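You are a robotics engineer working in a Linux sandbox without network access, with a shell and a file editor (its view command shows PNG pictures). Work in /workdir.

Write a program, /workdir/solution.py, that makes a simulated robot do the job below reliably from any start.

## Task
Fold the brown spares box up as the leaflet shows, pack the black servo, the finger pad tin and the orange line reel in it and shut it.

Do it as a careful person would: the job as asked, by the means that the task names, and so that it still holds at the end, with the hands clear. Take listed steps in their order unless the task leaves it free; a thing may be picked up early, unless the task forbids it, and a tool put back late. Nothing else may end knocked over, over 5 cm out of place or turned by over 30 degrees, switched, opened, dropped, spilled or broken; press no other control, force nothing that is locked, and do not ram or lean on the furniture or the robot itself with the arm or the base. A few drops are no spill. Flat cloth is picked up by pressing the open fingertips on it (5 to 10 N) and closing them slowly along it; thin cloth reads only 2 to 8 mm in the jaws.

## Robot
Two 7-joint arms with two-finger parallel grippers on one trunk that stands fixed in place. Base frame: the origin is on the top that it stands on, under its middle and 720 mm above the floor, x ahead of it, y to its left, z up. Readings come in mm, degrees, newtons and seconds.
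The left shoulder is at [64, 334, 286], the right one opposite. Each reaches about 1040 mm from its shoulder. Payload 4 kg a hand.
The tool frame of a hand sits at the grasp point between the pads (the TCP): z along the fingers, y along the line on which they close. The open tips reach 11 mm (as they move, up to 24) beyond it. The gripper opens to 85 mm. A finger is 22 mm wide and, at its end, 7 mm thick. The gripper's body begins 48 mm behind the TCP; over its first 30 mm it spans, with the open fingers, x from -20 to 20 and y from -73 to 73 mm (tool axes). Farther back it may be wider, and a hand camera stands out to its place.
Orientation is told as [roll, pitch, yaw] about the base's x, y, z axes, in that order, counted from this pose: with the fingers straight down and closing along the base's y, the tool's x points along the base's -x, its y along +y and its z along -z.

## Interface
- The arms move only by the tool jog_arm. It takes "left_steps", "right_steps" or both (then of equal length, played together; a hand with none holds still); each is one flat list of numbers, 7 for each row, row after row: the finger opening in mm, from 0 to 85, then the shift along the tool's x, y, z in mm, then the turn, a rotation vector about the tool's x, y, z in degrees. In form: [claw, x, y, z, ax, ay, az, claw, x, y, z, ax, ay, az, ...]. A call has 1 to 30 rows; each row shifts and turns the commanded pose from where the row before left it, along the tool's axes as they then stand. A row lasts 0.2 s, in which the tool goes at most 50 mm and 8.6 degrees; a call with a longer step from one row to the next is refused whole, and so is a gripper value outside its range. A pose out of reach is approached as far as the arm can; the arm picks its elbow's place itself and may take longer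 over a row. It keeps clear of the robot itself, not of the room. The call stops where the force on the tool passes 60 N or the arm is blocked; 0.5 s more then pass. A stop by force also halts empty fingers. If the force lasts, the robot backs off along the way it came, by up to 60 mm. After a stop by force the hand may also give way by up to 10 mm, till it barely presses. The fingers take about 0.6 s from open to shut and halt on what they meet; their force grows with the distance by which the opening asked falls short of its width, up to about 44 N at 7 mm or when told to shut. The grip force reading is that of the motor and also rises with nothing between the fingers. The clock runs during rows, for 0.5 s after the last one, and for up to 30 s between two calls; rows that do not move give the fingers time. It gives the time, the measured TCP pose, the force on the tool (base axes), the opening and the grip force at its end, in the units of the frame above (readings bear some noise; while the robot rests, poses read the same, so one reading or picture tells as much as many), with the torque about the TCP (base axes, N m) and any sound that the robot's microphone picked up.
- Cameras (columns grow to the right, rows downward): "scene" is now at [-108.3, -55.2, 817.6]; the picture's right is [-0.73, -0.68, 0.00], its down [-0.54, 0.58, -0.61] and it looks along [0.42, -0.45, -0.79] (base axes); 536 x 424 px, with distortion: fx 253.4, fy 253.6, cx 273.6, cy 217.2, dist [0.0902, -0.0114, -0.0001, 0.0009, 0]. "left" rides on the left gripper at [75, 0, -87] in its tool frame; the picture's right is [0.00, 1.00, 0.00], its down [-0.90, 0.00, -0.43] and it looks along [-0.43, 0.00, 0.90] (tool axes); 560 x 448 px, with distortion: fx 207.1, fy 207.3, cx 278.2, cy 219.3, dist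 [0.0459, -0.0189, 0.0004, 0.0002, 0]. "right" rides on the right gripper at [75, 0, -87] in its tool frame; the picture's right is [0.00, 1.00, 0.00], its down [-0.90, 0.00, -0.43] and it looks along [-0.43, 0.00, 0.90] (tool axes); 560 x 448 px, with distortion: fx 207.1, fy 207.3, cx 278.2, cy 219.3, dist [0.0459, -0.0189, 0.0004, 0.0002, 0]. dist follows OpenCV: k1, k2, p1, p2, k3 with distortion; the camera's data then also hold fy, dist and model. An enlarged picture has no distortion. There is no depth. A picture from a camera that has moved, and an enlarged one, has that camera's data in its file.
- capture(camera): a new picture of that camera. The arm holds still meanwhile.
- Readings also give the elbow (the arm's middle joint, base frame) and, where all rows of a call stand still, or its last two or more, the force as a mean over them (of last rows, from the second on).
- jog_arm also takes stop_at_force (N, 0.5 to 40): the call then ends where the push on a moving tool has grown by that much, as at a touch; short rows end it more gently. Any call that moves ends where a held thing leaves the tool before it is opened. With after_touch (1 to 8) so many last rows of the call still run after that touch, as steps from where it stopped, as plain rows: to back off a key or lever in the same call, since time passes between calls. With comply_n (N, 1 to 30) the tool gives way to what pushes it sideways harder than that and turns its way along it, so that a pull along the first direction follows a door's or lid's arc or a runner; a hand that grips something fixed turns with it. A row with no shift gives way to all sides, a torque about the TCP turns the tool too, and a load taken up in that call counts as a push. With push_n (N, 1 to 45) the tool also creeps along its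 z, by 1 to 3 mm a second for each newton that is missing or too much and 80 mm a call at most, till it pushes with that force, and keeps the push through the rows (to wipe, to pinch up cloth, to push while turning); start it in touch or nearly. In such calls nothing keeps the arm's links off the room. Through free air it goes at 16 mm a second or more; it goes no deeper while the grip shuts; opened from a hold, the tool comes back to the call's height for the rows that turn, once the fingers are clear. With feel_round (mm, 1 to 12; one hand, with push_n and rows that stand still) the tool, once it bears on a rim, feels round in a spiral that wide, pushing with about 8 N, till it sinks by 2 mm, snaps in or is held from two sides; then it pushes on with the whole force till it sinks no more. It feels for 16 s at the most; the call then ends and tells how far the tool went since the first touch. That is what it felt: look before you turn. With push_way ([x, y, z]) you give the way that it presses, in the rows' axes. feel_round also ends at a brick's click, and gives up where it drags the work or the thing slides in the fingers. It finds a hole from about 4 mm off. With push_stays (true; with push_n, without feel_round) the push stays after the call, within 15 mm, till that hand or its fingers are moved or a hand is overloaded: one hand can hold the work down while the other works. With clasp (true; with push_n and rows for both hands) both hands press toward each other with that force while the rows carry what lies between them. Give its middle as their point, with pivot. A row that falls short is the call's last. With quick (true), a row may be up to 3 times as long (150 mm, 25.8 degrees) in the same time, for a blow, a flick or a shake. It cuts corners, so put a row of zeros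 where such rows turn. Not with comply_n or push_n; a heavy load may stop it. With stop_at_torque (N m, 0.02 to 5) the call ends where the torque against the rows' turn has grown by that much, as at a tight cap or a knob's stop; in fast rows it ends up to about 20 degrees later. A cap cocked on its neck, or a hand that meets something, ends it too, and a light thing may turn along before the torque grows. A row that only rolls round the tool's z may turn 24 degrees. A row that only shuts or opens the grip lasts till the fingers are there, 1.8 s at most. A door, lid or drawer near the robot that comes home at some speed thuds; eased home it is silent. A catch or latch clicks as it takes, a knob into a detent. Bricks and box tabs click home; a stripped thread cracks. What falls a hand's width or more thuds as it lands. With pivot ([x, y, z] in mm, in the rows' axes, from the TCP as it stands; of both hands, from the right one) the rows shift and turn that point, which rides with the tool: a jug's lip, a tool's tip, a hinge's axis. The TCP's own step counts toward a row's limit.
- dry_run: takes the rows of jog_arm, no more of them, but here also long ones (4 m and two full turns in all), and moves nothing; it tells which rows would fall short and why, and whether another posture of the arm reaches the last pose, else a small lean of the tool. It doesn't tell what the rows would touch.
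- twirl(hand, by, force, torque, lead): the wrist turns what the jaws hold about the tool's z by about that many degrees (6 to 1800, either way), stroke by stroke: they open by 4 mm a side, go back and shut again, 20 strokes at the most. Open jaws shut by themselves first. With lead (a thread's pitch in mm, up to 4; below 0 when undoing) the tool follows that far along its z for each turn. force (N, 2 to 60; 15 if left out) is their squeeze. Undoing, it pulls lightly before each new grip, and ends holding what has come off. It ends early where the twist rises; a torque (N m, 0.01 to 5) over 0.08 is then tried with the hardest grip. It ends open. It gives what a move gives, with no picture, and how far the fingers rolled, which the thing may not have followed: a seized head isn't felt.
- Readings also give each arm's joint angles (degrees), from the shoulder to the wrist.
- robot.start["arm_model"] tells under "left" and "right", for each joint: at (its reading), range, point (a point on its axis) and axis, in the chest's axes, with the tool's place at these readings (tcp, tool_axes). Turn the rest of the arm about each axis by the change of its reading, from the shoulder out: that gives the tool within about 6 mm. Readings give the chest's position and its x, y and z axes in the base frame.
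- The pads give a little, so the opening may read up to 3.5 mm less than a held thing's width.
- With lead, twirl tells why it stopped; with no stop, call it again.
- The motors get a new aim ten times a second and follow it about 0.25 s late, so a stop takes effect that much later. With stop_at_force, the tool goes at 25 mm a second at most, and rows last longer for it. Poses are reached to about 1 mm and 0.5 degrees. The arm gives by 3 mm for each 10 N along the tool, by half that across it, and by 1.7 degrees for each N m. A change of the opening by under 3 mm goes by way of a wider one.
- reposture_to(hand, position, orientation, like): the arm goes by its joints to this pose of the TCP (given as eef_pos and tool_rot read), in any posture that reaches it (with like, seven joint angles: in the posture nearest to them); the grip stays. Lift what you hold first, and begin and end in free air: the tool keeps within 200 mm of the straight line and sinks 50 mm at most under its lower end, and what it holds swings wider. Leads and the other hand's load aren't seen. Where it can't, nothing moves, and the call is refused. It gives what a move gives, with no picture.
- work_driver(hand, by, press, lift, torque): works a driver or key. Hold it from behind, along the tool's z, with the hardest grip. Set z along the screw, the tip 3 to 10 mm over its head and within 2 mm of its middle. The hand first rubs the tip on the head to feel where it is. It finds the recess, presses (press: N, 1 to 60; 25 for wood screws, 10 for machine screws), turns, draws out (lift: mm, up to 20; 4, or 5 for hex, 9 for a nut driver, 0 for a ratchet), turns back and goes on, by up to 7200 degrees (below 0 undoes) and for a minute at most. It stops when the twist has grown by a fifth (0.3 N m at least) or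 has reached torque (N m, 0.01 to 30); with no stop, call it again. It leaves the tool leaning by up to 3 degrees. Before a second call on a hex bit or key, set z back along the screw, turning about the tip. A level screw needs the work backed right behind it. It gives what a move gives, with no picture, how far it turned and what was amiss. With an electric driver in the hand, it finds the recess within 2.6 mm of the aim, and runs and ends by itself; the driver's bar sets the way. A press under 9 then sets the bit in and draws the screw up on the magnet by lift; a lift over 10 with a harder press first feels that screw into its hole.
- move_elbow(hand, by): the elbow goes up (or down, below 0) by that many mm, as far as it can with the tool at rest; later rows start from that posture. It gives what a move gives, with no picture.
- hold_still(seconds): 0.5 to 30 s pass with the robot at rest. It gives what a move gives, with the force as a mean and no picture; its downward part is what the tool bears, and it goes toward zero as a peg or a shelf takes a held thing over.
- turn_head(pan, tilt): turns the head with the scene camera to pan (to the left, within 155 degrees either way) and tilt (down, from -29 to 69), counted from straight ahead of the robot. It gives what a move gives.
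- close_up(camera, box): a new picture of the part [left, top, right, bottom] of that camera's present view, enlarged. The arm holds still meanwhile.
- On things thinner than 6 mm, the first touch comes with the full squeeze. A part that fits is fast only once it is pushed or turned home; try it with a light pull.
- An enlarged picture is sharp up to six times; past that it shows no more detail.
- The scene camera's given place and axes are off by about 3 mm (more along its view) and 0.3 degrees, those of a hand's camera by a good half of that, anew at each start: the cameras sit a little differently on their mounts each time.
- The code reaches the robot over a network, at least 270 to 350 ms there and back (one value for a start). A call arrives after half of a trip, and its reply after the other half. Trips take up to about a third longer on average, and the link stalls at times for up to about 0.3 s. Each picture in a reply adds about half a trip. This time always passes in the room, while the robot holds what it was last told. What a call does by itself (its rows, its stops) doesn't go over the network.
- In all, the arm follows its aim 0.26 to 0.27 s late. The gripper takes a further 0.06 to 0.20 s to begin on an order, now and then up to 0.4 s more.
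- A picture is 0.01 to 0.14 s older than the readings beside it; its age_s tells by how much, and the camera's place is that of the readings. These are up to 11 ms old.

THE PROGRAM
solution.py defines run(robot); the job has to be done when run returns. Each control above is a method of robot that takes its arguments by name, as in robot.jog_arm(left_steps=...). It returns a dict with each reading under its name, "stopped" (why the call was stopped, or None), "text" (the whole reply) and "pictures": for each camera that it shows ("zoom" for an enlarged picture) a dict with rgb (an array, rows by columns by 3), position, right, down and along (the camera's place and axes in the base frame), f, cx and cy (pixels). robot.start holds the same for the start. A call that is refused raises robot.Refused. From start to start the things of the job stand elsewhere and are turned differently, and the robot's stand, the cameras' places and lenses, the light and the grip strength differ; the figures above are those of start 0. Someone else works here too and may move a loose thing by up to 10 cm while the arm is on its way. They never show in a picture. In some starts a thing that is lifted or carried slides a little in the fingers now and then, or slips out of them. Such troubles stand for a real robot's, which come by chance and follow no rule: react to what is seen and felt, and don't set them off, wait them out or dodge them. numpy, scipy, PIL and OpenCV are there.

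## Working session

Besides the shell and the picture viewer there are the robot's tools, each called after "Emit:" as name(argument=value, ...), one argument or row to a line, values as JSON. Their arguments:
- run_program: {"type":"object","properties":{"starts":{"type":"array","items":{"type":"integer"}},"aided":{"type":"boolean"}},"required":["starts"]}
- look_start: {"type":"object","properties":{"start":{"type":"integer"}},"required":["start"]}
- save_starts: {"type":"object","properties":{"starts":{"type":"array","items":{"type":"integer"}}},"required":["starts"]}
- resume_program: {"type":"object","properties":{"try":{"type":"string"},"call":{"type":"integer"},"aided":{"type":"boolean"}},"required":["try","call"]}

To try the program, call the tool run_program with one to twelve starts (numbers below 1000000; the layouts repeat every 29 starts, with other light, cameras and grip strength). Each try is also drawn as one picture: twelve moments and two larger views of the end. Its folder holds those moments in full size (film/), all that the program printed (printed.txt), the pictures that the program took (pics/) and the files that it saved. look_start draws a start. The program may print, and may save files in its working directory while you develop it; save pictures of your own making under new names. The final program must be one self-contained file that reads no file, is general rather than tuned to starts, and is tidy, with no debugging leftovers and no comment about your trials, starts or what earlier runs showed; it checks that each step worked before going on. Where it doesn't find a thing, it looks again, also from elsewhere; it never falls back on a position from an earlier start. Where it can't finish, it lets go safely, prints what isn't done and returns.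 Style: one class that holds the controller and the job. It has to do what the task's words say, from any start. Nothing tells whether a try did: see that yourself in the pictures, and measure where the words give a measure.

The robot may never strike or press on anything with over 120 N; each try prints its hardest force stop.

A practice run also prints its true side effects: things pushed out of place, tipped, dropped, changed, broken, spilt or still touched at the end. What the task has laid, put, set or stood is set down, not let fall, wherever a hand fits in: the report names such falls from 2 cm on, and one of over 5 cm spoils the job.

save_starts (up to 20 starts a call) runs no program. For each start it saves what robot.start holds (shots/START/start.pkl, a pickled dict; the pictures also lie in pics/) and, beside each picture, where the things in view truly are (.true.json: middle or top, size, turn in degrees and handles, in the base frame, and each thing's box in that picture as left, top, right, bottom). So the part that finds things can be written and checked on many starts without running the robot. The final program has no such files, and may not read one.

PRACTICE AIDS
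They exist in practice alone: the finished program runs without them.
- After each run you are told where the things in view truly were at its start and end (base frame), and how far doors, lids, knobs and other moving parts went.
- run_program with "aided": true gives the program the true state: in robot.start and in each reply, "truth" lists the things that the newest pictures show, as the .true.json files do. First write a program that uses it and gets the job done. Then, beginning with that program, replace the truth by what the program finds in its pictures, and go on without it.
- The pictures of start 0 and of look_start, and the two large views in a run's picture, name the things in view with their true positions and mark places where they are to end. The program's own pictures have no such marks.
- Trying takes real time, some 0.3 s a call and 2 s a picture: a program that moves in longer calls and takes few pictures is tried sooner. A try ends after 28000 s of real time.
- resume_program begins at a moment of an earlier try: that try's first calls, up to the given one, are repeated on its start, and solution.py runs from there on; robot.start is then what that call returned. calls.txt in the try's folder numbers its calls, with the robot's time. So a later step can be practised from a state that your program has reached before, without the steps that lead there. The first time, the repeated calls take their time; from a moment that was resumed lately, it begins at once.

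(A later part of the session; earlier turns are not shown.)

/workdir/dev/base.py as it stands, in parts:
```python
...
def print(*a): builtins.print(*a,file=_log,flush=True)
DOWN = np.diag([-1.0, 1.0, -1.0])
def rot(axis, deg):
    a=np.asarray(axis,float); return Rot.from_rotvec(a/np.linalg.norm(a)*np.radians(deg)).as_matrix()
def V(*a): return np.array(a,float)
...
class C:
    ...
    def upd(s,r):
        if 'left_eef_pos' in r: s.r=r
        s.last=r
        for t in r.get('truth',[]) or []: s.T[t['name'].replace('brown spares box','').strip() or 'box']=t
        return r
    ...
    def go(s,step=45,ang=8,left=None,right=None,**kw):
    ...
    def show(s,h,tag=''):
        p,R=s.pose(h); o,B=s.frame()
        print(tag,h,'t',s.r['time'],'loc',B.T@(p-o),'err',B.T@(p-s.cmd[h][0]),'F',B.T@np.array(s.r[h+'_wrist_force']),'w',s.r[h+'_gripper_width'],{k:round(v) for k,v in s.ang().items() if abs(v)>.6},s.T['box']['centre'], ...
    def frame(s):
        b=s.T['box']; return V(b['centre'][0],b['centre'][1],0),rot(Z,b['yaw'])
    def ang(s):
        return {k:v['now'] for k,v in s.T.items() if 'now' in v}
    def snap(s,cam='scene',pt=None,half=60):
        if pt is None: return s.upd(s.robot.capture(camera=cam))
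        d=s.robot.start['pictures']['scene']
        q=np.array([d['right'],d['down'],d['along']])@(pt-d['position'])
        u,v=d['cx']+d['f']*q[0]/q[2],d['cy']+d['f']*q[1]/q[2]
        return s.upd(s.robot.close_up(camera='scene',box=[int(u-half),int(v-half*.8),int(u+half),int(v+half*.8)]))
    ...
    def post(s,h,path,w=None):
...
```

View /tmp/a.png

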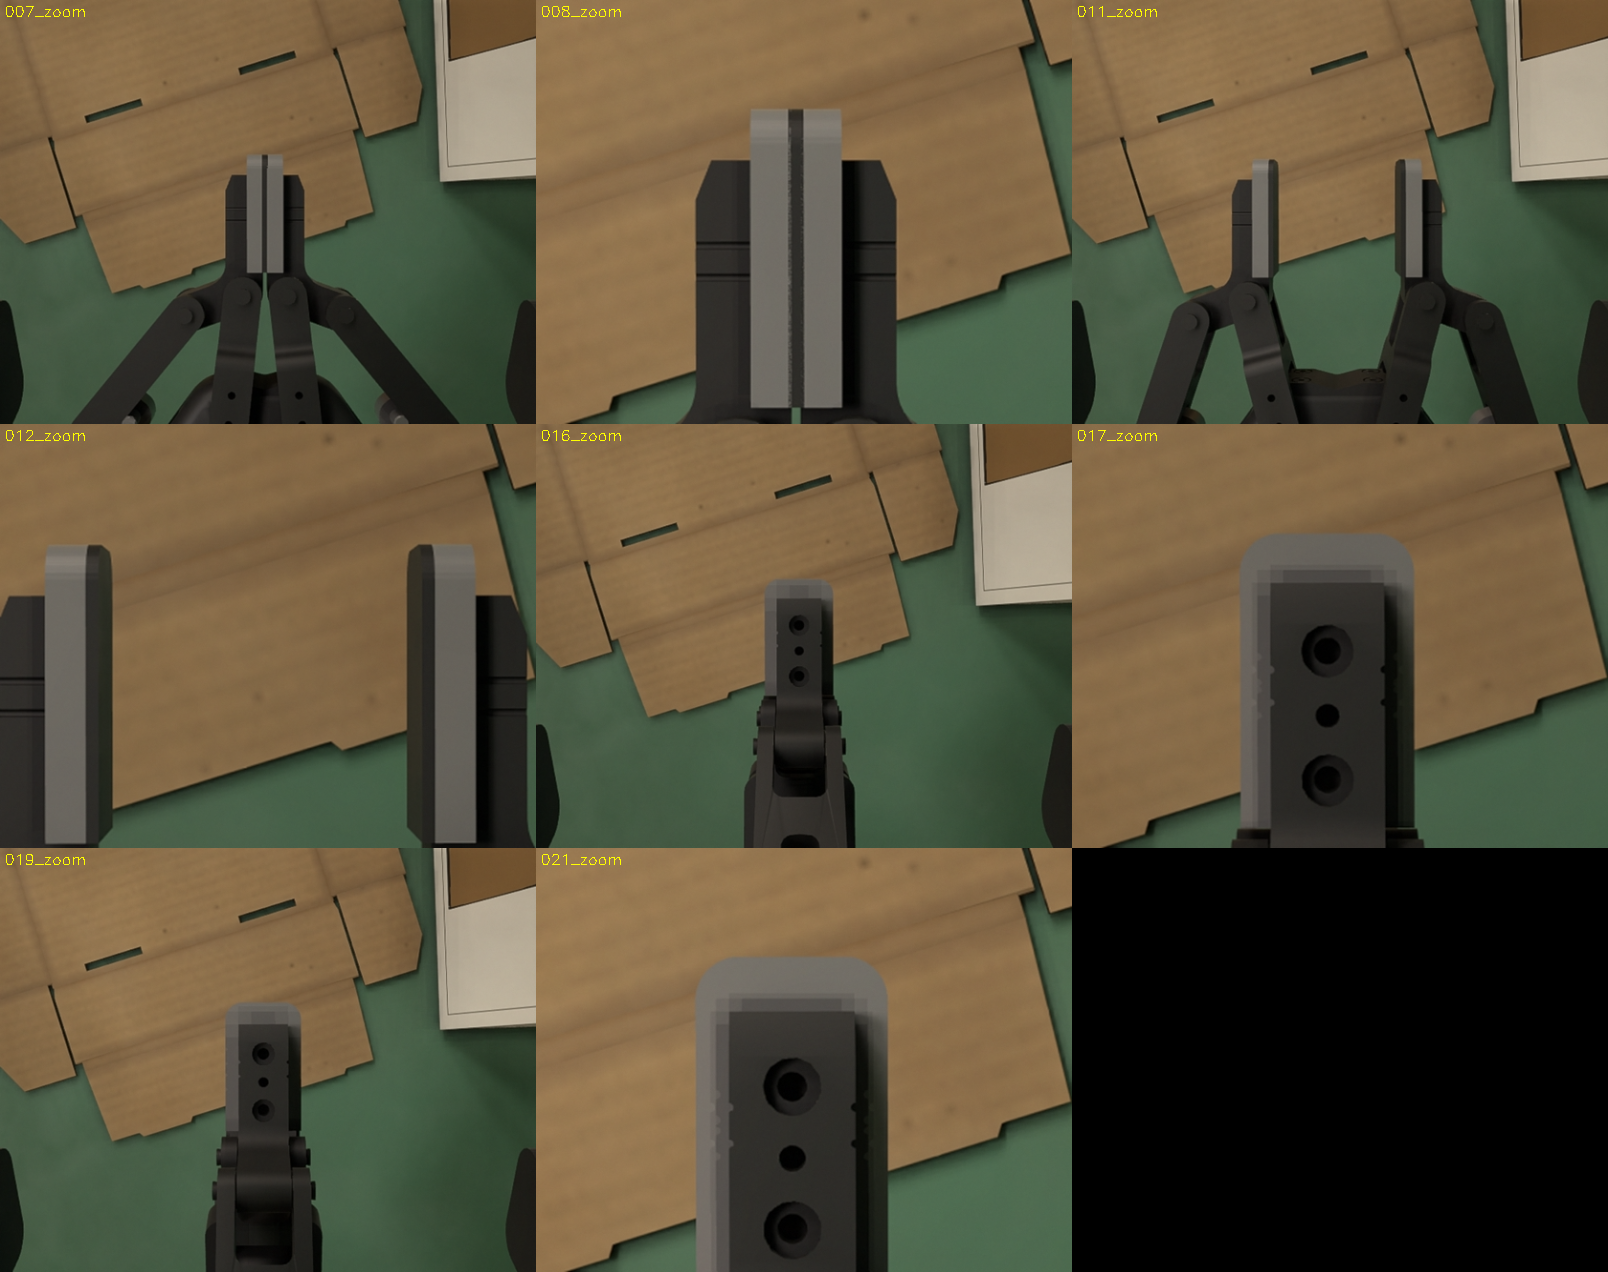

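```bash
cd /workdir; cat >> dev/kin.py <<'E'
def reach(w): return 11+np.sqrt(57.5**2-(37-(85-w)/2)**2)-44
def tip(p,R,w,side=0):
    """TCP waypoint that puts the inner tip edge of finger `side` (+1,-1 along tool y) at p"""
    return (p-R@V(0,side*w/2,reach(w)),R,w)
E
cat > dev/e2.py <<'E'
def run(robot):
    c=C(robot); t0=time.time()
    o,B=c.frame(); W=lambda x,y,z:o+B@V(x,y,z)
    RL=B@rot(X,15)@rot(Z,90)@DOWN
    R0=rot(Z,-90)@DOWN   # tool y = +box x
    RR=B@rot(Y,6)@R0
    c.go(left=[(*c.cmd['left'],0)],right=[(*c.cmd['right'],0)])
    c.post('left',[(W(120,30,250),RR),(W(120,30,20),RR),(W(70,30,60),RR)])
    c.post('right',[(W(-10,-80,200),RL),(W(-10,-80,20),RL)])
    w=70
    c.go(right=[(W(0,-70,45),RL,0)],left=[tip(W(148,30,20),RR,w,1)])
    c.go(right=[(W(0,-70,21),RL,0)],left=[tip(W(148,30,0),RR,w,1)],step=4); c.show('left'); c.show('right')
    for push in (3.5,6):
        c.go(left=[tip(W(148,30,20),RR,w,1)]); c.go(left=[tip(W(148,30,0),RR,w,1)],step=4)
        def arc(a): t=np.radians(a); return tip(W(91.5+(49.2-push)*np.cos(t),30,49*np.sin(t)-max(0,a-20)*.15),RR,w,1)
        c.go(left=[arc(0)],step=2); c.show('left','push')
        a0=0
        for lim in (2,4,6,8,12,16,20,30,40,50,60):
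            c.go(left=[arc(a) for a in np.arange(a0+1,lim+1,1)]); c.show('left',lim); a0=lim
            if lim-c.ang()['right side']>8: break
        else: break
    c.snap(pt=W(50,0,0),half=70)
    if c.ang()['right side']<30: return
    for x in (112,100,90,80,70,60,50):
        c.go(left=[tip(W(x,30,30),RR,w,1)],step=6); c.show('left','held')
        c.go(left=[tip(W(min(135,x+40),30,30),RR,w,1)],step=10); c.show('left','free')
    c.upd(robot.hold_still(seconds=10)); c.show('left','later')
    c.snap(pt=W(50,0,0),half=70); print(time.time()-t0)
E
cat dev/base.py dev/kin.py dev/e2.py > solution.py
```

```text
(no output)
```

Emit:
run_program(
  starts=[16],
  aided=true,
)

```text
start 16: the program ran to its end; ended at 44 s after 22 calls; force stops 0; side effects: kit box is still touched; picture: runs/011_start16/film.png
truly, at the start (base frame, mm): brown spares box middle [200.0, 107.0, 2.0], turned -9.0 degrees; black servo middle [229.0, -231.0, 10.0], turned -113.0 degrees; brown spares box inside top [200.0, 108.0, 3.0], turned -9.0 degrees; finger pad tin middle [404.0, -256.0, 10.0], turned 76.0 degrees; orange line reel middle [218.0, -333.0, 10.0], turned -145.0 degrees; leaflet middle [510.0, 97.0, 133.0], turned -86.0 degrees; brown spares box right side middle [315.0, 88.0, 2.0], turned to 0.0 degrees (shut 90.0, open 0.0); brown spares box right front ear middle [295.0, -33.0, 2.0], turned to -0.0 degrees (shut 90.0, open 0.0); brown spares box right back ear middle [334.0, 208.0, 2.0], turned to 0.0 degrees (shut 90.0, open 0.0)
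truly, at the end (base frame, mm): brown spares box middle [199.0, 108.0, 2.0], turned -8.0 degrees; black servo middle [229.0, -231.0, 10.0], turned -113.0 degrees; brown spares box inside top [199.0, 110.0, 3.0], turned -8.0 degrees; finger pad tin middle [404.0, -256.0, 10.0], turned 76.0 degrees; orange line reel middle [218.0, -333.0, 10.0], turned -145.0 degrees; brown spares box right side middle [314.0, 92.0, 2.0], turned to 0.0 degrees (shut 90.0, open 0.0); brown spares box front wall middle [181.0, -12.0, 2.0], turned to 0.0 degrees (shut 90.0, open 0.0); brown spares box wall top middle [177.0, -40.0, 2.0], turned to -0.0 degrees (shut 90.0, open 0.0); brown spares box right back ear middle [330.0, 211.0, 2.0], turned to 0.0 degrees (shut 90.0, open 0.0); brown spares box inner wall middle [174.0, -67.0, 2.0], turned to -0.0 degrees (shut 90.0, open 0.0); brown spares box left front ear middle [66.0, 3.0, 2.0], turned to 0.0 degrees (shut 90.0, open 0.0); brown spares box right front ear middle [296.0, -30.0, 2.0], turned to 0.0 degrees (shut 90.0, open 0.0); brown spares box left side middle [84.0, 124.0, 2.0], turned to 0.0 degrees (shut 90.0, open 0.0); brown spares box back wall middle [216.0, 228.0, 2.0], turned to 0.0 degrees (shut 90.0, open 0.0); leaflet middle [510.0, 97.0, 133.0], turned -86.0 degrees; brown spares box right lid wing middle [338.0, 331.0, 2.0], turned to 0.0 degrees (shut 90.0, open 0.0)
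truly, parts that move: brown spares box right side turns from 90 (shut) to 0 (open) degrees: 0 at the start, 0 to 6.5 on the way, 0 at the end; brown spares box right front ear turns from 90 (shut) to 0 (open) degrees: -0 at the start, -0 to -0 on the way, 0 at the end; brown spares box right back ear turns from 90 (shut) to 0 (open) degrees: 0 at the start, 0 to 0 on the way, 0 at the end; brown spares box back wall turns from 90 (shut) to 0 (open) degrees: -0 at the start, -0 to -0 on the way, 0 at the end; brown spares box front wall turns from 90 (shut) to 0 (open) degrees: -0 at the start, -0 to -0 on the way, 0 at the end; brown spares box right lid wing turns from 90 (shut) to 0 (open) degrees: 0 at the start, 0 to 0 on the way, 0 at the end; brown spares box wall top turns from 90 (shut) to 0 (open) degrees: -0 at the start, -0 to -0 on the way, -0 at the end; brown spares box left side turns from 90 (shut) to 0 (open) degrees: 0 at the start, 0 to 0 on the way, 0 at the end
```

```bash
cd /workdir; cat $(ls -d runs/* | tail -1)/log.txt
```

```text
post left [ -16.1   31.6  -78.8  103.3 -152.9  -75.7   29. ] margin 17.679662070205 elbow 563.0997334817376
posted left t 12.8 loc [120.   29.7 250. ] err [ 0.  -0.3  0. ] F [-0.  -0.6  0.8] w 0.0 {} [200.0, 107.0, 2.0] -9.0 0
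post right [  76.9    8.     8.7  122.4   -7.7   35.3 -161.8] margin 10.81262911592313 elbow 626.7366144257369
posted right t 16.4 loc [-10.  -79.6 200.4] err [0.  0.4 0.4] F [-0.3  0.2 -1. ] w 0.0 {} [200.0, 107.0, 2.0] -9.0 0
 left t 20.3 loc [115.3  30.2  20.4] err [0.4 0.2 0.5] F [-0.7 -0.  -0.3] w 70.5 {} [200.0, 107.0, 2.0] -9.0 0
 right t 20.3 loc [ -0.4 -69.8  28.4] err [-0.4  0.2  7.4] F [-2.9 -3.1 20. ] w 0.0 {} [200.0, 107.0, 2.0] -9.0 0
push left t 25.3 loc [106.3  30.2  20.3] err [2.2 0.2 0.4] F [ 3.4 -1.   0.1] w 70.7 {} [200.0, 107.0, 2.0] -9.0 0
2 left t 26.6 loc [106.   30.3  21.4] err [ 1.9  0.3 -0.2] F [ 4.7  0.2 -1.2] w 71.3 {'right side': 2} [200.0, 107.0, 2.0] -9.0 0
4 left t 27.8 loc [105.7  30.5  23. ] err [ 1.7  0.5 -0.3] F [ 4.3  2.4 -1.4] w 71.3 {'right side': 4} [200.0, 107.0, 2.0] -9.0 0
6 left t 29.1 loc [105.5  30.4  24. ] err [ 1.7  0.4 -1. ] F [ 4.8  0.6 -1.8] w 71.3 {'right side': 4} [200.0, 107.0, 2.0] -9.0 0
8 left t 30.3 loc [105.3  30.1  26. ] err [ 1.6  0.1 -0.7] F [ 5.5  1.7 -1.8] w 71.3 {'right side': 6} [200.0, 107.0, 2.0] -9.0 0
12 left t 32.0 loc [103.4  30.3  29.8] err [ 0.3  0.3 -0.3] F [ 0.4 -0.5  0.7] w 70.5 {} [200.0, 107.0, 2.0] -9.0 0
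push left t 37.1 loc [105.2  30.   19.6] err [ 3.6  0.  -0.3] F [7.  0.8 1.5] w 71.4 {} [200.0, 107.0, 2.0] -9.0 0
2 left t 38.4 loc [105.9  27.9  20.8] err [ 2.7  0.5 -0.8] F [ 7.8  1.  -0.1] w 71.4 {'right side': 1} [199.0, 108.0, 2.0] -8.0 0
4 left t 39.7 loc [106.2  28.2  21.9] err [ 3.1  0.8 -1.4] F [ 5.5  1.  -0.7] w 71.4 {'right side': 2} [199.0, 108.0, 2.0] -8.0 0
6 left t 40.9 loc [105.6  28.7  23.5] err [ 2.6  1.3 -1.5] F [ 5.8  0.8 -0.7] w 71.4 {'right side': 4} [199.0, 108.0, 2.0] -8.0 0
8 left t 42.2 loc [105.3  28.7  25.3] err [ 2.5  1.4 -1.4] F [ 6.8  1.3 -0.7] w 71.4 {'right side': 6} [199.0, 108.0, 2.0] -8.0 0
12 left t 43.8 loc [101.4  27.   28.6] err [-0.9 -0.4 -1.5] F [0.7 0.2 0.5] w 70.3 {} [199.0, 108.0, 2.0] -8.0 0
```

```bash
cd /workdir; cat > dev/e2.py <<'E'
def run(robot):
    c=C(robot); t0=time.time()
    o,B=c.frame(); W=lambda x,y,z:o+B@V(x,y,z)
    RL=B@rot(X,15)@rot(Z,90)@DOWN
    R0=rot(Z,-90)@DOWN   # tool y = +box x
    RR=B@rot(Y,6)@R0
    c.go(left=[(*c.cmd['left'],0)],right=[(*c.cmd['right'],0)])
    c.post('left',[(W(120,30,250),RR),(W(120,30,20),RR),(W(70,30,60),RR)])
    c.post('right',[(W(-10,-80,200),RL),(W(-10,-80,20),RL)])
    w=80
    c.go(right=[(W(-20,-70,45),RL,0)],left=[tip(W(148,30,20),RR,w,1)])
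    c.go(right=[(W(-20,-70,21),RL,0)],step=4)
    for tilt,push,dpr,fol in ((3,4,10,0),(3,4,5,0),(3,4,2,0),(3,6,5,0),(3,2.5,5,0),(3,4,3,1),(3,4,1.5,1)):
        o,B=c.frame()
        RR=B@rot(Y,tilt)@R0
        c.go(left=[tip(W(148,10,20),RR,w,1)]); 
        def arc(a): t=np.radians(a); return tip(W(91.5+(49.2-push)*np.cos(t),10,(49.2-push)*np.sin(t)-1.0),B@rot(Y,tilt-a*fol)@R0,w,1)
        c.go(left=[tip(W(145,10,8),RR,w,1),tip(W(145,10,-1),RR,w,1),arc(0)],step=3); c.show('left',(tilt,push,dpr,fol))
        c.go(left=[arc(a) for a in np.arange(dpr,30.1,dpr)]); c.show('left','  up')
        if c.ang()['right side']>15:
            c.upd(robot.hold_still(seconds=2)); c.show('left','  wait')
            c.go(left=[(c.cmd['left'][0]+B@V(12,0,0),c.cmd['left'][1],w)],step=2); c.show('left','  free')
            c.go(left=[tip(W(148,10,60),RR,w,1)]); c.go(left=[tip(W(125,10,60),RR,w,1)]); c.go(left=[tip(W(125,10,2.5),RR,w,1)],step=10); c.go(left=[tip(W(125,10,30),RR,w,1)],step=10); c.show('left','  flattened')
    print(time.time()-t0)
E
cat dev/base.py dev/kin.py dev/e2.py > solution.py
```

```text
(no output)
```

Emit:
run_program(
  starts=[16],
  aided=true,
)

```text
start 16: the program ran to its end; ended at 70 s after 26 calls; force stops 0; side effects: kit box is still touched; picture: runs/012_start16/film.png
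truly, at the start (base frame, mm): brown spares box middle [200.0, 107.0, 2.0], turned -9.0 degrees; black servo middle [229.0, -231.0, 10.0], turned -113.0 degrees; brown spares box inside top [200.0, 108.0, 3.0], turned -9.0 degrees; finger pad tin middle [404.0, -256.0, 10.0], turned 76.0 degrees; orange line reel middle [218.0, -333.0, 10.0], turned -145.0 degrees; leaflet middle [510.0, 97.0, 133.0], turned -86.0 degrees; brown spares box right side middle [315.0, 88.0, 2.0], turned to 0.0 degrees (shut 90.0, open 0.0); brown spares box right front ear middle [295.0, -33.0, 2.0], turned to -0.0 degrees (shut 90.0, open 0.0); brown spares box right back ear middle [334.0, 208.0, 2.0], turned to 0.0 degrees (shut 90.0, open 0.0)
truly, at the end (base frame, mm): brown spares box middle [196.0, 111.0, 2.0], turned -6.0 degrees; black servo middle [229.0, -231.0, 10.0], turned -113.0 degrees; brown spares box inside top [196.0, 113.0, 3.0], turned -6.0 degrees; finger pad tin middle [404.0, -256.0, 10.0], turned 76.0 degrees; orange line reel middle [218.0, -333.0, 10.0], turned -145.0 degrees; brown spares box right side middle [311.0, 98.0, 2.0], turned to 0.6 degrees (shut 90.0, open 0.0); brown spares box front wall middle [182.0, -10.0, 2.0], turned to 0.0 degrees (shut 90.0, open 0.0); brown spares box wall top middle [179.0, -37.0, 2.0], turned to -0.0 degrees (shut 90.0, open 0.0); brown spares box inner wall middle [176.0, -65.0, 2.0], turned to -0.0 degrees (shut 90.0, open 0.0); brown spares box left front ear middle [67.0, 2.0, 2.0], turned to 0.0 degrees (shut 90.0, open 0.0); brown spares box right back ear middle [324.0, 218.0, 2.0], turned to -0.0 degrees (shut 90.0, open 0.0); brown spares box left side middle [80.0, 124.0, 2.0], turned to 0.0 degrees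 (shut 90.0, open 0.0); brown spares box right front ear middle [297.0, -24.0, 2.0], turned to 0.0 degrees (shut 90.0, open 0.0); brown spares box back wall middle [209.0, 232.0, 2.0], turned to 0.0 degrees (shut 90.0, open 0.0); brown spares box left back ear middle [94.0, 244.0, 2.0], turned to 0.0 degrees (shut 90.0, open 0.0); leaflet middle [510.0, 97.0, 133.0], turned -86.0 degrees
truly, parts that move: brown spares box right side turns from 90 (shut) to 0 (open) degrees: 0 at the start, 0 to 1.6 on the way, 0.6 at the end; brown spares box right front ear turns from 90 (shut) to 0 (open) degrees: -0 at the start, -0 to -0 on the way, 0 at the end; brown spares box right back ear turns from 90 (shut) to 0 (open) degrees: 0 at the start, 0 to 0 on the way, -0 at the end; brown spares box back wall turns from 90 (shut) to 0 (open) degrees: -0 at the start, -0 to -0 on the way, 0 at the end; brown spares box front wall turns from 90 (shut) to 0 (open) degrees: -0 at the start, -0 to -0 on the way, 0 at the end; brown spares box right lid wing turns from 90 (shut) to 0 (open) degrees: 0 at the start, 0 to 0 on the way, 0 at the end; brown spares box wall top turns from 90 (shut) to 0 (open) degrees: -0 at the start, -0 to -0 on the way, -0 at the end; brown spares box left side turns from 90 (shut) to 0 (open) degrees: 0 at the start, 0 to 0 on the way, 0 at the end
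```

```bash
cd /workdir; cat $(ls -d runs/* | tail -1)/log.txt
```

```text
post left [ -16.1   31.6  -78.8  103.3 -152.9  -75.7   29. ] margin 17.679662070205 elbow 563.0997334817376
posted left t 12.9 loc [119.6  30.3 250.1] err [-0.4  0.3  0.1] F [-0.  -0.6  0.8] w 0.0 {} [200.0, 107.0, 2.0] -9.0 0
post right [  76.9    8.     8.7  122.4   -7.7   35.3 -161.8] margin 10.81262911592313 elbow 626.7366144257369
posted right t 16.5 loc [-10.9 -79.6 200.3] err [-0.9  0.4  0.3] F [-0.2 -0.2  0. ] w 0.0 {} [200.0, 107.0, 2.0] -9.0 0
(3, 4, 10, 0) left t 24.5 loc [99.8 10.4 14.8] err [2.4 0.4 0.7] F [ 4.9 -0.5 -0.2] w 80.9 {} [200.0, 107.0, 2.0] -9.0 0
  up left t 26.0 loc [91.8  7.8 36.9] err [-0.9  0.2  0.2] F [ 0.7  0.5 -0.6] w 80.2 {} [199.0, 108.0, 2.0] -8.0 0
(3, 4, 5, 0) left t 30.1 loc [99.9 10.4 14.6] err [2.5 0.4 0.5] F [ 5.2 -0.7  0. ] w 81.4 {} [199.0, 108.0, 2.0] -8.0 0
  up left t 32.1 loc [93.   8.9 36.5] err [ 0.5 -0.2 -0.2] F [ 0.7  0.5 -0.5] w 79.9 {} [198.0, 109.0, 2.0] -8.0 0
(3, 4, 2, 0) left t 36.2 loc [100.2   9.9  15.2] err [ 2.8 -0.1  1.1] F [ 6.   1.1 -1.3] w 81.5 {} [198.0, 109.0, 2.0] -8.0 0
  up left t 40.1 loc [93.1 10.5 36.6] err [ 0.7  0.3 -0.1] F [-1.1 -1.   0.4] w 79.9 {} [197.0, 109.0, 2.0] -8.0 0
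(3, 6, 5, 0) left t 44.4 loc [99.9  7.7 15.2] err [4.2 0.4 1.1] F [ 8.1  0.9 -0.7] w 81.5 {'right side': 1} [197.0, 110.0, 2.0] -7.0 0
  up left t 46.5 loc [91.5  7.5 37.1] err [ 0.5 -0.1  1.4] F [ 0.4 -0.3  0.2] w 80.0 {} [196.0, 110.0, 2.0] -7.0 0
(3, 2.5, 5, 0) left t 50.6 loc [100.2   9.8  16.2] err [ 1.2 -0.2  2.1] F [ 4.3 -1.6 -0.7] w 80.9 {'right side': 2} [196.0, 110.0, 2.0] -7.0 0
  up left t 52.6 loc [93.3 10.1 38.6] err [0.6 0.1 1.2] F [ 0.  -0.3  0.5] w 80.3 {} [196.0, 110.0, 2.0] -7.0 0
(3, 4, 3, 1) left t 56.8 loc [100.1   8.4  15.4] err [ 2.6 -0.6  1.3] F [ 4.8  1.3 -2. ] w 80.8 {'right side': 1} [196.0, 111.0, 2.0] -7.0 0
  up left t 59.6 loc [89.2  8.5 17.9] err [ 0.  -0.5  2.9] F [-1.9  1.   4.8] w 83.1 {'right side': 1} [196.0, 111.0, 2.0] -7.0 0
(3, 4, 1.5, 1) left t 65.3 loc [101.2   8.8  17.6] err [ 3.7 -1.2  3.5] F [3.2 0.2 4.3] w 81.6 {'right side': 1} [196.0, 111.0, 2.0] -7.0 0
  up left t 70.2 loc [90.6  6.5 19. ] err [ 1.4 -1.9  4. ] F [-2.1 -0.6  4.6] w 83.3 {} [196.0, 111.0, 2.0] -6.0 0
84.67849063873291
```

```bash
cd /workdir; sed -i "s/,'w',s.r\[h+'_gripper_width'\]/,'T',np.round(100*B.T@np.array(s.r[h+'_wrist_torque'])),'w',s.r[h+'_gripper_width'],s.r[h+'_grip_force']/" dev/base.py; cat > dev/e2.py <<'E'
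def run(robot):
    c=C(robot); t0=time.time()
    o,B=c.frame(); W=lambda x,y,z:o+B@V(x,y,z)
    R0=rot(Z,-90)@DOWN   # tool y = +box x
    RR=B@rot(Y,3)@R0
    c.post('right',[(W(120,-30,250),RR),(W(120,-30,20),RR),(W(70,-30,60),B@rot(Y,-25)@R0)])
    h='right'
    def still(tag,n=3):
        c.go(**{h:[(*c.cmd[h],c.w[h])]*n}); c.show(h,tag)
    for press,sq,tilt in ((6,2,3.0),(9,4,3.5)):
        o,B=c.frame(); RR=B@rot(Y,tilt)@R0
        w=68; xi=77
        c.go(**{h:[tip(W(xi,-30,25),RR,w,-1)]*3})
        c.go(**{h:[tip(W(xi,-30,3.2-press),RR,w,-1)]},step=3); still('down')
        w=140.7-xi-sq
        c.go(**{h:[tip(W(xi,-30,3.2-press),RR,w,-1)]*3}); still('pinch')
        a0=0
        for lim in (1,2,3,4,6,8,10,14,18,24):
            c.go(**{h:[tip(W(xi,-30,3.2-press),B@rot(Y,tilt-a)@R0,w,-1) for a in np.arange(a0+.5,lim+.1,.5)]}); still(lim); a0=lim
            if lim-c.ang()['right side']>8: break
        else: break
        c.go(**{h:[(c.cmd[h][0]+30*Z,c.cmd[h][1],68)]},step=5)
    c.snap(pt=W(50,0,0),half=70)
    print(time.time()-t0)
E
cat dev/base.py dev/kin.py dev/e2.py > solution.py
```

```text
(no output)
```

Emit:
run_program(
  starts=[16],
  aided=true,
)

```text
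start 16: the program ran to its end; ended at 79 s after 44 calls; force stops 0; side effects: none; picture: runs/013_start16/film.png
truly, at the start (base frame, mm): brown spares box middle [200.0, 107.0, 2.0], turned -9.0 degrees; black servo middle [229.0, -231.0, 10.0], turned -113.0 degrees; brown spares box inside top [200.0, 108.0, 3.0], turned -9.0 degrees; finger pad tin middle [404.0, -256.0, 10.0], turned 76.0 degrees; orange line reel middle [218.0, -333.0, 10.0], turned -145.0 degrees; leaflet middle [510.0, 97.0, 133.0], turned -86.0 degrees; brown spares box right side middle [315.0, 88.0, 2.0], turned to 0.0 degrees (shut 90.0, open 0.0); brown spares box right front ear middle [295.0, -33.0, 2.0], turned to -0.0 degrees (shut 90.0, open 0.0); brown spares box right back ear middle [334.0, 208.0, 2.0], turned to 0.0 degrees (shut 90.0, open 0.0)
truly, at the end (base frame, mm): brown spares box middle [201.0, 109.0, 2.0], turned -9.0 degrees; black servo middle [229.0, -231.0, 10.0], turned -113.0 degrees; brown spares box inside top [202.0, 111.0, 3.0], turned -9.0 degrees; finger pad tin middle [404.0, -256.0, 10.0], turned 76.0 degrees; orange line reel middle [218.0, -333.0, 10.0], turned -145.0 degrees; brown spares box right side middle [316.0, 92.0, 2.0], turned to 0.1 degrees (shut 90.0, open 0.0); brown spares box right front ear middle [298.0, -29.0, 2.0], turned to 0.0 degrees (shut 90.0, open 0.0); brown spares box front wall middle [183.0, -11.0, 2.0], turned to 0.0 degrees (shut 90.0, open 0.0); brown spares box right back ear middle [334.0, 211.0, 2.0], turned to 0.0 degrees (shut 90.0, open 0.0); brown spares box wall top middle [179.0, -38.0, 2.0], turned to -0.0 degrees (shut 90.0, open 0.0); brown spares box inner wall middle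 [175.0, -65.0, 2.0], turned to -0.0 degrees (shut 90.0, open 0.0); brown spares box back wall middle [220.0, 229.0, 2.0], turned to -0.0 degrees (shut 90.0, open 0.0); leaflet middle [510.0, 97.0, 133.0], turned -86.0 degrees; brown spares box left side middle [87.0, 127.0, 2.0], turned to 0.0 degrees (shut 90.0, open 0.0); brown spares box left front ear middle [68.0, 6.0, 2.0], turned to 0.1 degrees (shut 90.0, open 0.0); brown spares box left back ear middle [105.0, 246.0, 2.0], turned to 0.2 degrees (shut 90.0, open 0.0)
truly, parts that move: brown spares box right side turns from 90 (shut) to 0 (open) degrees: 0 at the start, 0 to 9.4 on the way, 0.1 at the end; brown spares box right front ear turns from 90 (shut) to 0 (open) degrees: -0 at the start, -0 to -0 on the way, 0 at the end; brown spares box right back ear turns from 90 (shut) to 0 (open) degrees: 0 at the start, 0 to 0 on the way, 0 at the end; brown spares box front wall turns from 90 (shut) to 0 (open) degrees: -0 at the start, -0 to -0 on the way, 0 at the end; brown spares box wall top turns from 90 (shut) to 0 (open) degrees: -0 at the start, -0 to -0 on the way, -0 at the end; brown spares box inner wall turns from 90 (shut) to 0 (open) degrees: 0 at the start, 0 to 0 on the way, -0 at the end; brown spares box back wall turns from 90 (shut) to 0 (open) degrees: -0 at the start, -0 to -0 on the way, -0 at the end; brown spares box left side turns from 90 (shut) to 0 (open) degrees: 0 at the start, 0 to 0 on the way, 0 at the end
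```

```bash
cd /workdir; cat $(ls -d runs/* | tail -1)/log.txt
```

```text
post right [ 41.9  26.3 -19.9  85.    6.2  71.3  19. ] margin 25.0 elbow 582.5248192619683
posted right t 9.2 loc [120.4 -29.6 249.8] err [ 0.4  0.4 -0.2] F [-0.2 -0.1 -0.1] T [-2. -0. -1.] w 85.0 0.0 {} [200.0, 107.0, 2.0] -9.0 0
down right t 15.8 loc [112.5 -30.4  17.6] err [ 0.7 -0.4  5.3] F [ 0.9 -2.7 11.3] T [-1. -9. -5.] w 69.9 4.6 {} [200.0, 107.0, 2.0] -9.0 0
pinch right t 18.7 loc [111.8 -29.9  19.3] err [4.1 0.3 5.1] F [ 3.3 -3.6 10.7] T [ -9. -29. -11.] w 63.7 4.2 {} [201.0, 107.0, 2.0] -9.0 0
1 right t 21.4 loc [109.5 -29.3  19.1] err [2.  0.8 4.4] F [ 2.2 -1.3  9.8] T [-5.  2.  2.] w 63.7 3.7 {} [201.0, 107.0, 2.0] -9.0 0
2 right t 24.6 loc [109.1 -29.3  19.3] err [1.9 0.9 4. ] F [ 2.8 -2.1  8.4] T [-5. 29.  3.] w 64.1 5.2 {} [201.0, 107.0, 2.0] -9.0 0
3 right t 27.3 loc [108.9 -29.2  19.9] err [2.  0.9 4.1] F [ 2.5 -1.3  9. ] T [-3. 27.  2.] w 63.7 5.2 {'right side': 2} [201.0, 107.0, 2.0] -9.0 0
4 right t 30.0 loc [108.6 -29.3  20.4] err [2.1 0.9 4.1] F [ 2.1 -0.6  8.7] T [-0. 32.  8.] w 63.7 5.6 {'right side': 3} [201.0, 107.0, 2.0] -9.0 0
6 right t 33.1 loc [108.1 -28.7  21.4] err [1.3 1.3 4. ] F [ 1.9 -0.8  8.2] T [-1. 29. -3.] w 63.7 5.3 {'right side': 5} [200.0, 107.0, 2.0] -9.0 0
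STOPPED stopped in row 4 (right hand): the held thing left the tool; the comma
8 right t 36.3 loc [105.6 -29.9  22.2] err [-0.2  0.1 -0.1] F [0.5 0.3 2.3] T [-1.  5.  3.] w 61.8 0.4 {} [200.0, 108.0, 2.0] -9.0 0
10 right t 39.4 loc [102.9 -29.2  22. ] err [-2.6  1.8  2.6] F [-2.5 -0.5  7.5] T [-2. 23.  6.] w 63.8 3.2 {} [200.0, 108.0, 2.0] -9.0 0
down right t 48.2 loc [115.3 -30.3  16.8] err [ 3.3 -0.3  7.8] F [ 2.3 -3.8 16.9] T [-12.  -6.   5.] w 71.6 6.6 {} [199.0, 108.0, 2.0] -9.0 0
pinch right t 51.1 loc [110.7 -29.7  19.7] err [4.7 0.6 8.3] F [ 4.3 -4.9 18.6] T [ -9. -33. -15.] w 61.4 6.9 {} [201.0, 108.0, 2.0] -9.0 0
1 right t 53.8 loc [109.9 -29.7  19.8] err [4.2 0.6 7.8] F [ 4.  -3.6 16.8] T [-4. -6.  0.] w 62.1 6.7 {} [201.0, 108.0, 2.0] -9.0 0
2 right t 56.7 loc [109.9 -29.3  19.4] err [3.6 0.9 6.9] F [ 4.1 -1.6 13.3] T [-3. 36.  4.] w 62.3 8.0 {} [200.0, 108.0, 2.0] -9.0 0
3 right t 59.4 loc [109.7 -30.1  19.5] err [3.5 1.  6.5] F [ 4.6 -3.  14.4] T [-2. 43.  6.] w 62.6 8.9 {'right side': 1} [200.0, 109.0, 2.0] -9.0 0
4 right t 62.7 loc [109.2 -29.9  20.7] err [3.4 1.3 7.2] F [ 3.2 -1.8 13.5] T [ 1. 40.  7.] w 62.1 8.7 {'right side': 3} [200.0, 109.0, 2.0] -9.0 0
6 right t 65.8 loc [108.3 -30.   21.3] err [3.2 1.1 6.7] F [ 5.2 -1.9 14.5] T [ 4. 46.  8.] w 62.9 10.5 {'right side': 5} [200.0, 109.0, 2.0] -9.0 0
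8 right t 68.9 loc [108.2 -29.6  22.4] err [2.8 1.3 6.8] F [ 3.7 -1.3 13. ] T [-3. 44.  4.] w 62.2 9.4 {'right side': 7} [199.0, 109.0, 2.0] -9.0 0
10 right t 72.0 loc [107.5 -29.4  23.3] err [2.9 1.5 6.8] F [ 3.9 -1.9 12.4] T [ 4. 48.  9.] w 62.2 9.9 {'right side': 9} [199.0, 109.0, 2.0] -9.0 0
STOPPED stopped in row 8 (right hand): the held thing left the tool; the comma
14 right t 76.4 loc [ 95.3 -29.1  25.4] err [-1.9  0.8  2.1] F [-2.1  0.2  7. ] T [ 0. 24.  1.] w 60.5 2.2 {} [202.0, 109.0, 2.0] -9.0 0
94.94874572753906
```

```bash
cd /workdir; cat > dev/e2.py <<'E'
def run(robot):
    c=C(robot); t0=time.time()
    o,B=c.frame(); W=lambda x,y,z:o+B@V(x,y,z)
    R0=rot(Z,-90)@DOWN   # tool y = +box x
    RR=B@rot(Y,3)@R0
    c.post('right',[(W(120,-30,250),RR),(W(120,-30,20),RR),(W(70,-30,60),B@rot(Y,-25)@R0)])
    h='right'
    def still(tag,n=3):
        c.go(**{h:[(*c.cmd[h],c.w[h])]*n}); c.show(h,tag)
    for press,sq,tilt in ((16,7,4),):
        o,B=c.frame(); RR=B@rot(Y,tilt)@R0
        w=68; xi=77
        c.go(**{h:[tip(W(xi,-30,25),RR,w,-1)]*3})
        c.go(**{h:[tip(W(xi,-30,3.2-press),RR,w,-1)]},step=3); still('down')
        w=140.7-xi-sq
        c.go(**{h:[tip(W(xi+2,-30,3.2-press),RR,w,-1)]*3}); still('pinch')
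        a0=0
        for lim in (4,8,10,12,14,18,24,30):
            c.go(**{h:[tip(W(xi+2,-30,3.2-press),B@rot(Y,tilt-a)@R0,w,-1) for a in np.arange(a0+.5,lim+.1,.5)]}); still(lim); a0=lim
            if lim-c.ang()['right side']>8: break
        c.go(**{h:[(c.cmd[h][0]+30*Z,c.cmd[h][1],68)]},step=5); still('free')
    o,B=c.frame()
    RR=B@rot(X,3)@DOWN
    c.go(right=[(W(0,-160,120),RR,80)])
    RL=B@rot(Z,-90)@DOWN
    c.go(left=[(*c.cmd['left'],0)])
    c.post('left',[(W(50,20,200),RL),(W(50,20,20),RL)])
    c.go(left=[(W(50,20,45),RL,0)]); c.go(left=[(W(50,20,20),RL,0)],step=4); c.show('left')
    # friction of the tips on card
    c.go(right=[(W(0,-120,45),B@DOWN,0)]*3); c.go(right=[(W(0,-120,25.5),B@DOWN,0)],step=4); still('on card')
    for k in range(3): c.go(right=[(W(0,-124-4*k,25.5),B@DOWN,0)],step=1); c.show('right','slide')
    c.go(right=[(W(0,-140,60),RR,0)]); o,B=c.frame(); c.snap(pt=W(0,-100,0),half=70)
    w=80;push=3.5
    def arc(a): t=np.radians(a); return tip(W(0,-96.5-(102.7-push)*np.cos(t)+a*.06,102.7*np.sin(t)-.5),RR,w,-1)
    c.go(right=[tip(W(0,-205,20),RR,w,-1)]*3);c.go(right=[tip(W(0,-205,-.5),RR,w,-1),arc(0)],step=3); still('push')
    a0=0
    for lim in (1,2,4,6,8,10,13,16,20,25,30):
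        c.go(right=[arc(a) for a in np.arange(a0+.5,lim+.1,.5)]); still(lim,5); a0=lim
        if c.ang()['front wall']<.5*lim-3: break
    c.snap(pt=W(0,-100,0),half=70)
    print(time.time()-t0)
E
cat dev/base.py dev/kin.py dev/e2.py > solution.py
```

```text
(no output)
```

Emit:
run_program(
  starts=[16],
  aided=true,
)

```text
start 16: the program ran to its end; ended at 109 s after 51 calls; force stops 0; side effects: kit box is still touched; picture: runs/014_start16/film.png
truly, at the start (base frame, mm): brown spares box middle [200.0, 107.0, 2.0], turned -9.0 degrees; black servo middle [229.0, -231.0, 10.0], turned -113.0 degrees; brown spares box inside top [200.0, 108.0, 3.0], turned -9.0 degrees; finger pad tin middle [404.0, -256.0, 10.0], turned 76.0 degrees; orange line reel middle [218.0, -333.0, 10.0], turned -145.0 degrees; leaflet middle [510.0, 97.0, 133.0], turned -86.0 degrees; brown spares box right side middle [315.0, 88.0, 2.0], turned to 0.0 degrees (shut 90.0, open 0.0); brown spares box right front ear middle [295.0, -33.0, 2.0], turned to -0.0 degrees (shut 90.0, open 0.0); brown spares box right back ear middle [334.0, 208.0, 2.0], turned to 0.0 degrees (shut 90.0, open 0.0)
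truly, at the end (base frame, mm): brown spares box middle [195.0, 109.0, 2.0], turned -10.0 degrees; black servo middle [229.0, -231.0, 10.0], turned -113.0 degrees; brown spares box inside top [196.0, 111.0, 3.0], turned -10.0 degrees; finger pad tin middle [404.0, -256.0, 10.0], turned 76.0 degrees; orange line reel middle [218.0, -333.0, 10.0], turned -145.0 degrees; brown spares box wall top middle [170.0, -38.0, 2.0], turned to 0.1 degrees (shut 90.0, open 0.0); brown spares box front wall middle [175.0, -10.0, 2.0], turned to 0.1 degrees (shut 90.0, open 0.0); brown spares box inner wall middle [165.0, -65.0, 2.0], turned to 0.1 degrees (shut 90.0, open 0.0); brown spares box right side middle [310.0, 90.0, 2.0], turned to 0.1 degrees (shut 90.0, open 0.0); brown spares box back wall middle [216.0, 229.0, 2.0], turned to 0.1 degrees (shut 90.0, open 0.0); brown spares box right back ear middle [330.0, 209.0, 2.0], turned to 0.1 degrees (shut 90.0, open 0.0); brown spares box left front ear middle [60.0, 9.0, 2.0], turned to -0.0 degrees (shut 90.0, open 0.0); brown spares box right front ear middle [289.0, -31.0, 2.0], turned to 0.1 degrees (shut 90.0, open 0.0); brown spares box left side middle [81.0, 129.0, 2.0], turned to 0.0 degrees (shut 90.0, open 0.0); brown spares box left back ear middle [102.0, 248.0, 2.0], turned to 0.0 degrees (shut 90.0, open 0.0); brown spares box lid middle [236.0, 343.0, 2.0], turned to -0.1 degrees (shut 90.0, open 0.0)
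truly, parts that move: brown spares box right side turns from 90 (shut) to 0 (open) degrees: 0 at the start, 0 to 0.8 on the way, 0.1 at the end; brown spares box right front ear turns from 90 (shut) to 0 (open) degrees: -0 at the start, -0 to 0.1 on the way, 0.1 at the end; brown spares box right back ear turns from 90 (shut) to 0 (open) degrees: 0 at the start, 0 to 0.1 on the way, 0.1 at the end; brown spares box front wall turns from 90 (shut) to 0 (open) degrees: -0 at the start, -0 to 11.3 on the way, 0.1 at the end; brown spares box wall top turns from 90 (shut) to 0 (open) degrees: -0 at the start, -0 to 7.5 on the way, 0.1 at the end; brown spares box inner wall turns from 90 (shut) to 0 (open) degrees: 0 at the start, 0 to 6.7 on the way, 0.1 at the end; brown spares box back wall turns from 90 (shut) to 0 (open) degrees: -0 at the start, -0 to 0.1 on the way, 0.1 at the end; brown spares box left side turns from 90 (shut) to 0 (open) degrees: 0 at the start, 0 to 0 on the way, 0 at the end
```

```bash
cd /workdir; cat $(ls -d runs/* | tail -1)/log.txt
```

```text
post right [ 41.9  26.3 -19.9  85.    6.2  71.3  19. ] margin 25.0 elbow 582.5248192619683
posted right t 9.2 loc [119.7 -29.7 250.2] err [-0.3  0.3  0.2] F [-0.2 -0.1 -0.1] T [-2. -0. -1.] w 85.0 0.0 {} [200.0, 107.0, 2.0] -9.0 0
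SHORT ['right'] [array([ 4. , -0.8, 13.7])] right_joint angles: [45.1, 45.9, -14.7, 101.3, 11.7, 35.8, 15.7]
right_elbow: [279.8, -120.8, 579.7]
right joints allow a turn about the tool's z of: [250.0, -200.0]
chest position: [-0.1, 0.0, 285.7]
chest axes: [[1.0, 0.0, 0.0003], [0.0, 1.0, 0.0], [-0.0003, 0.0, 1.0]]
head pan, tilt: [-5.0, 66.0]
down right t 16.8 loc [116.2 -30.2  15.4] err [0. 0. 0.] F [ 3.8 -7.5 26.9] T [-22.  16.   4.] w 74.3 13.3 {} [200.0, 107.0, 2.0] -9.0 0
pinch right t 19.7 loc [110.4 -29.9   7.5] err [3.6 1.4 2.6] F [ 7.  -8.9 32. ] T [-10. -24.   0.] w 87.6 20.1 {'right side': 1} [202.0, 108.0, 2.0] -9.0 0
4 right t 23.6 loc [111.2 -29.4   6.9] err [ 4.6  1.8 -0.1] F [ 9.2 -5.8 27.8] T [ -5. -58.  -9.] w 85.6 18.8 {} [201.0, 108.0, 2.0] -9.0 0
STOPPED stopped in row 3 (right hand): the held thing left the tool; the comma
8 right t 28.1 loc [111.7 -29.7  17. ] err [0. 0. 0.] F [-2.1  0.1  4.3] T [-2.  6.  3.] w 58.8 1.7 {} [198.0, 109.0, 2.0] -9.0 0
10 right t 31.2 loc [110.9 -29.7  16.1] err [3.5 1.9 6.3] F [ 1.5 -0.9 16.7] T [-11. -36.  -2.] w 60.1 4.4 {} [198.0, 109.0, 2.0] -9.0 0
free right t 34.8 loc [111.6 -28.9  38. ] err [ 0.7  0.4 -1.8] F [-0.2  0.3  0.2] T [ 1. -1.  1.] w 67.9 0.0 {} [195.0, 109.0, 2.0] -10.0 0
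post left [ -72.1  -15.4 -104.3  122.1  161.8  -55.4   77.9] margin 8.466311574164699 elbow 619.5291725011324
posted left t 49.4 loc [ 50.3  19.9 200.2] err [ 0.3 -0.1  0.2] F [-0.3  0.   0.6] T [-3. -2. -1.] w 0.0 22.1 {} [195.0, 109.0, 2.0] -10.0 0
 left t 53.3 loc [50.  20.1 26.5] err [-0.   0.1  6.5] F [-2.8  0.1 22.1] T [ 6.  6. -3.] w 0.0 19.1 {} [195.0, 109.0, 2.0] -10.0 0
on card right t 58.3 loc [  -0.1 -119.6   26.6] err [-0.1  0.4  1.1] F [ 1.1 -2.3  9.1] T [-6. -0. -1.] w 0.1 18.7 {} [195.0, 109.0, 2.0] -10.0 0
slide right t 59.9 loc [  -0.2 -120.    26.6] err [-0.2  4.   1.1] F [-0.2  3.9  7.1] T [10.  3. -1.] w 0.1 19.1 {} [195.0, 109.0, 2.0] -10.0 0
slide right t 61.6 loc [  -0.8 -124.5   26.9] err [-0.8  3.5  1.4] F [-0.2  3.8  6.7] T [8. 3. 0.] w 0.1 18.8 {} [195.0, 109.0, 2.0] -10.0 0
slide right t 63.2 loc [  -0.4 -127.9   26.8] err [-0.4  4.1  1.3] F [-0.5  2.9  6.7] T [6. 3. 6.] w 0.1 19.2 {} [195.0, 109.0, 2.0] -10.0 0
push right t 70.9 loc [   0.  -159.6   13.6] err [ 0.  -3.2 -1. ] F [-0.2 -4.7  6.7] T [-40.   5.   3.] w 82.7 4.5 {} [195.0, 109.0, 2.0] -10.0 0
1 right t 74.0 loc [   0.2 -158.9   14.3] err [ 0.2 -2.5 -2.1] F [-1.2 -2.4  4.8] T [-22.   4.  -4.] w 81.2 2.9 {} [195.0, 109.0, 2.0] -10.0 0
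2 right t 77.2 loc [  -0.2 -159.1   15.6] err [-0.2 -2.9 -2.6] F [ 0.6 -3.6 -0.6] T [1. 1. 5.] w 81.0 1.9 {} [195.0, 109.0, 2.0] -10.0 0
4 right t 80.7 loc [  -0.4 -158.8   18.6] err [-0.4 -2.8 -3.1] F [ 1.9 -3.9 -0.2] T [-3. -2. 12.] w 81.0 1.8 {'front wall': 2} [195.0, 109.0, 2.0] -10.0 0
6 right t 84.2 loc [  -0.1 -158.5   22.6] err [-0.1 -3.  -2.7] F [ 0.2 -3.5  0.7] T [-7.  3.  8.] w 81.0 1.7 {'front wall': 3, 'wall top': 2, 'inner wall': 1} [195.0, 109.0, 2.0] -10.0 0
8 right t 87.7 loc [   0.  -157.9   26.5] err [ 0.  -2.9 -2.4] F [ 0.4 -4.3  0.2] T [-4. -1.  3.] w 81.0 2.1 {'front wall': 4, 'wall top': 3, 'inner wall': 2} [195.0, 109.0, 2.0] -10.0 0
10 right t 91.2 loc [  -0.2 -157.3   29.8] err [-0.2 -3.  -2.6] F [-0.2 -3.8  0.3] T [-9.  3. -2.] w 81.8 2.4 {'front wall': 5, 'wall top': 4, 'inner wall': 3} [195.0, 109.0, 2.0] -10.0 0
13 right t 95.1 loc [  -0.2 -156.2   34.9] err [-0.2 -3.1 -2.8] F [-1.7 -4.  -0.4] T [-3.  7. -3.] w 81.3 1.9 {'front wall': 7, 'wall top': 5, 'inner wall': 4} [195.0, 109.0, 2.0] -10.0 0
16 right t 99.0 loc [   0.2 -154.6   41.1] err [ 0.2 -3.  -1.8] F [-1.3 -3.9  0.1] T [-3. -2.  0.] w 81.3 1.9 {'front wall': 9, 'wall top': 6, 'inner wall': 5} [195.0, 109.0, 2.0] -10.0 0
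20 right t 103.4 loc [  -0.4 -152.    47.8] err [-0.4 -2.7 -1.9] F [-0.2 -3.5 -0.2] T [-5.  1.  1.] w 81.3 1.3 {'front wall': 11, 'wall top': 8, 'inner wall': 7} [195.0, 109.0, 2.0] -10.0 0
25 right t 108.1 loc [  -0.4 -146.3   56.4] err [-0.4 -0.7 -1.6] F [ 0.6 -0.5 -0.6] T [-1.  2. -1.] w 80.9 0.0 {} [195.0, 109.0, 2.0] -10.0 0
110.70292019844055
```

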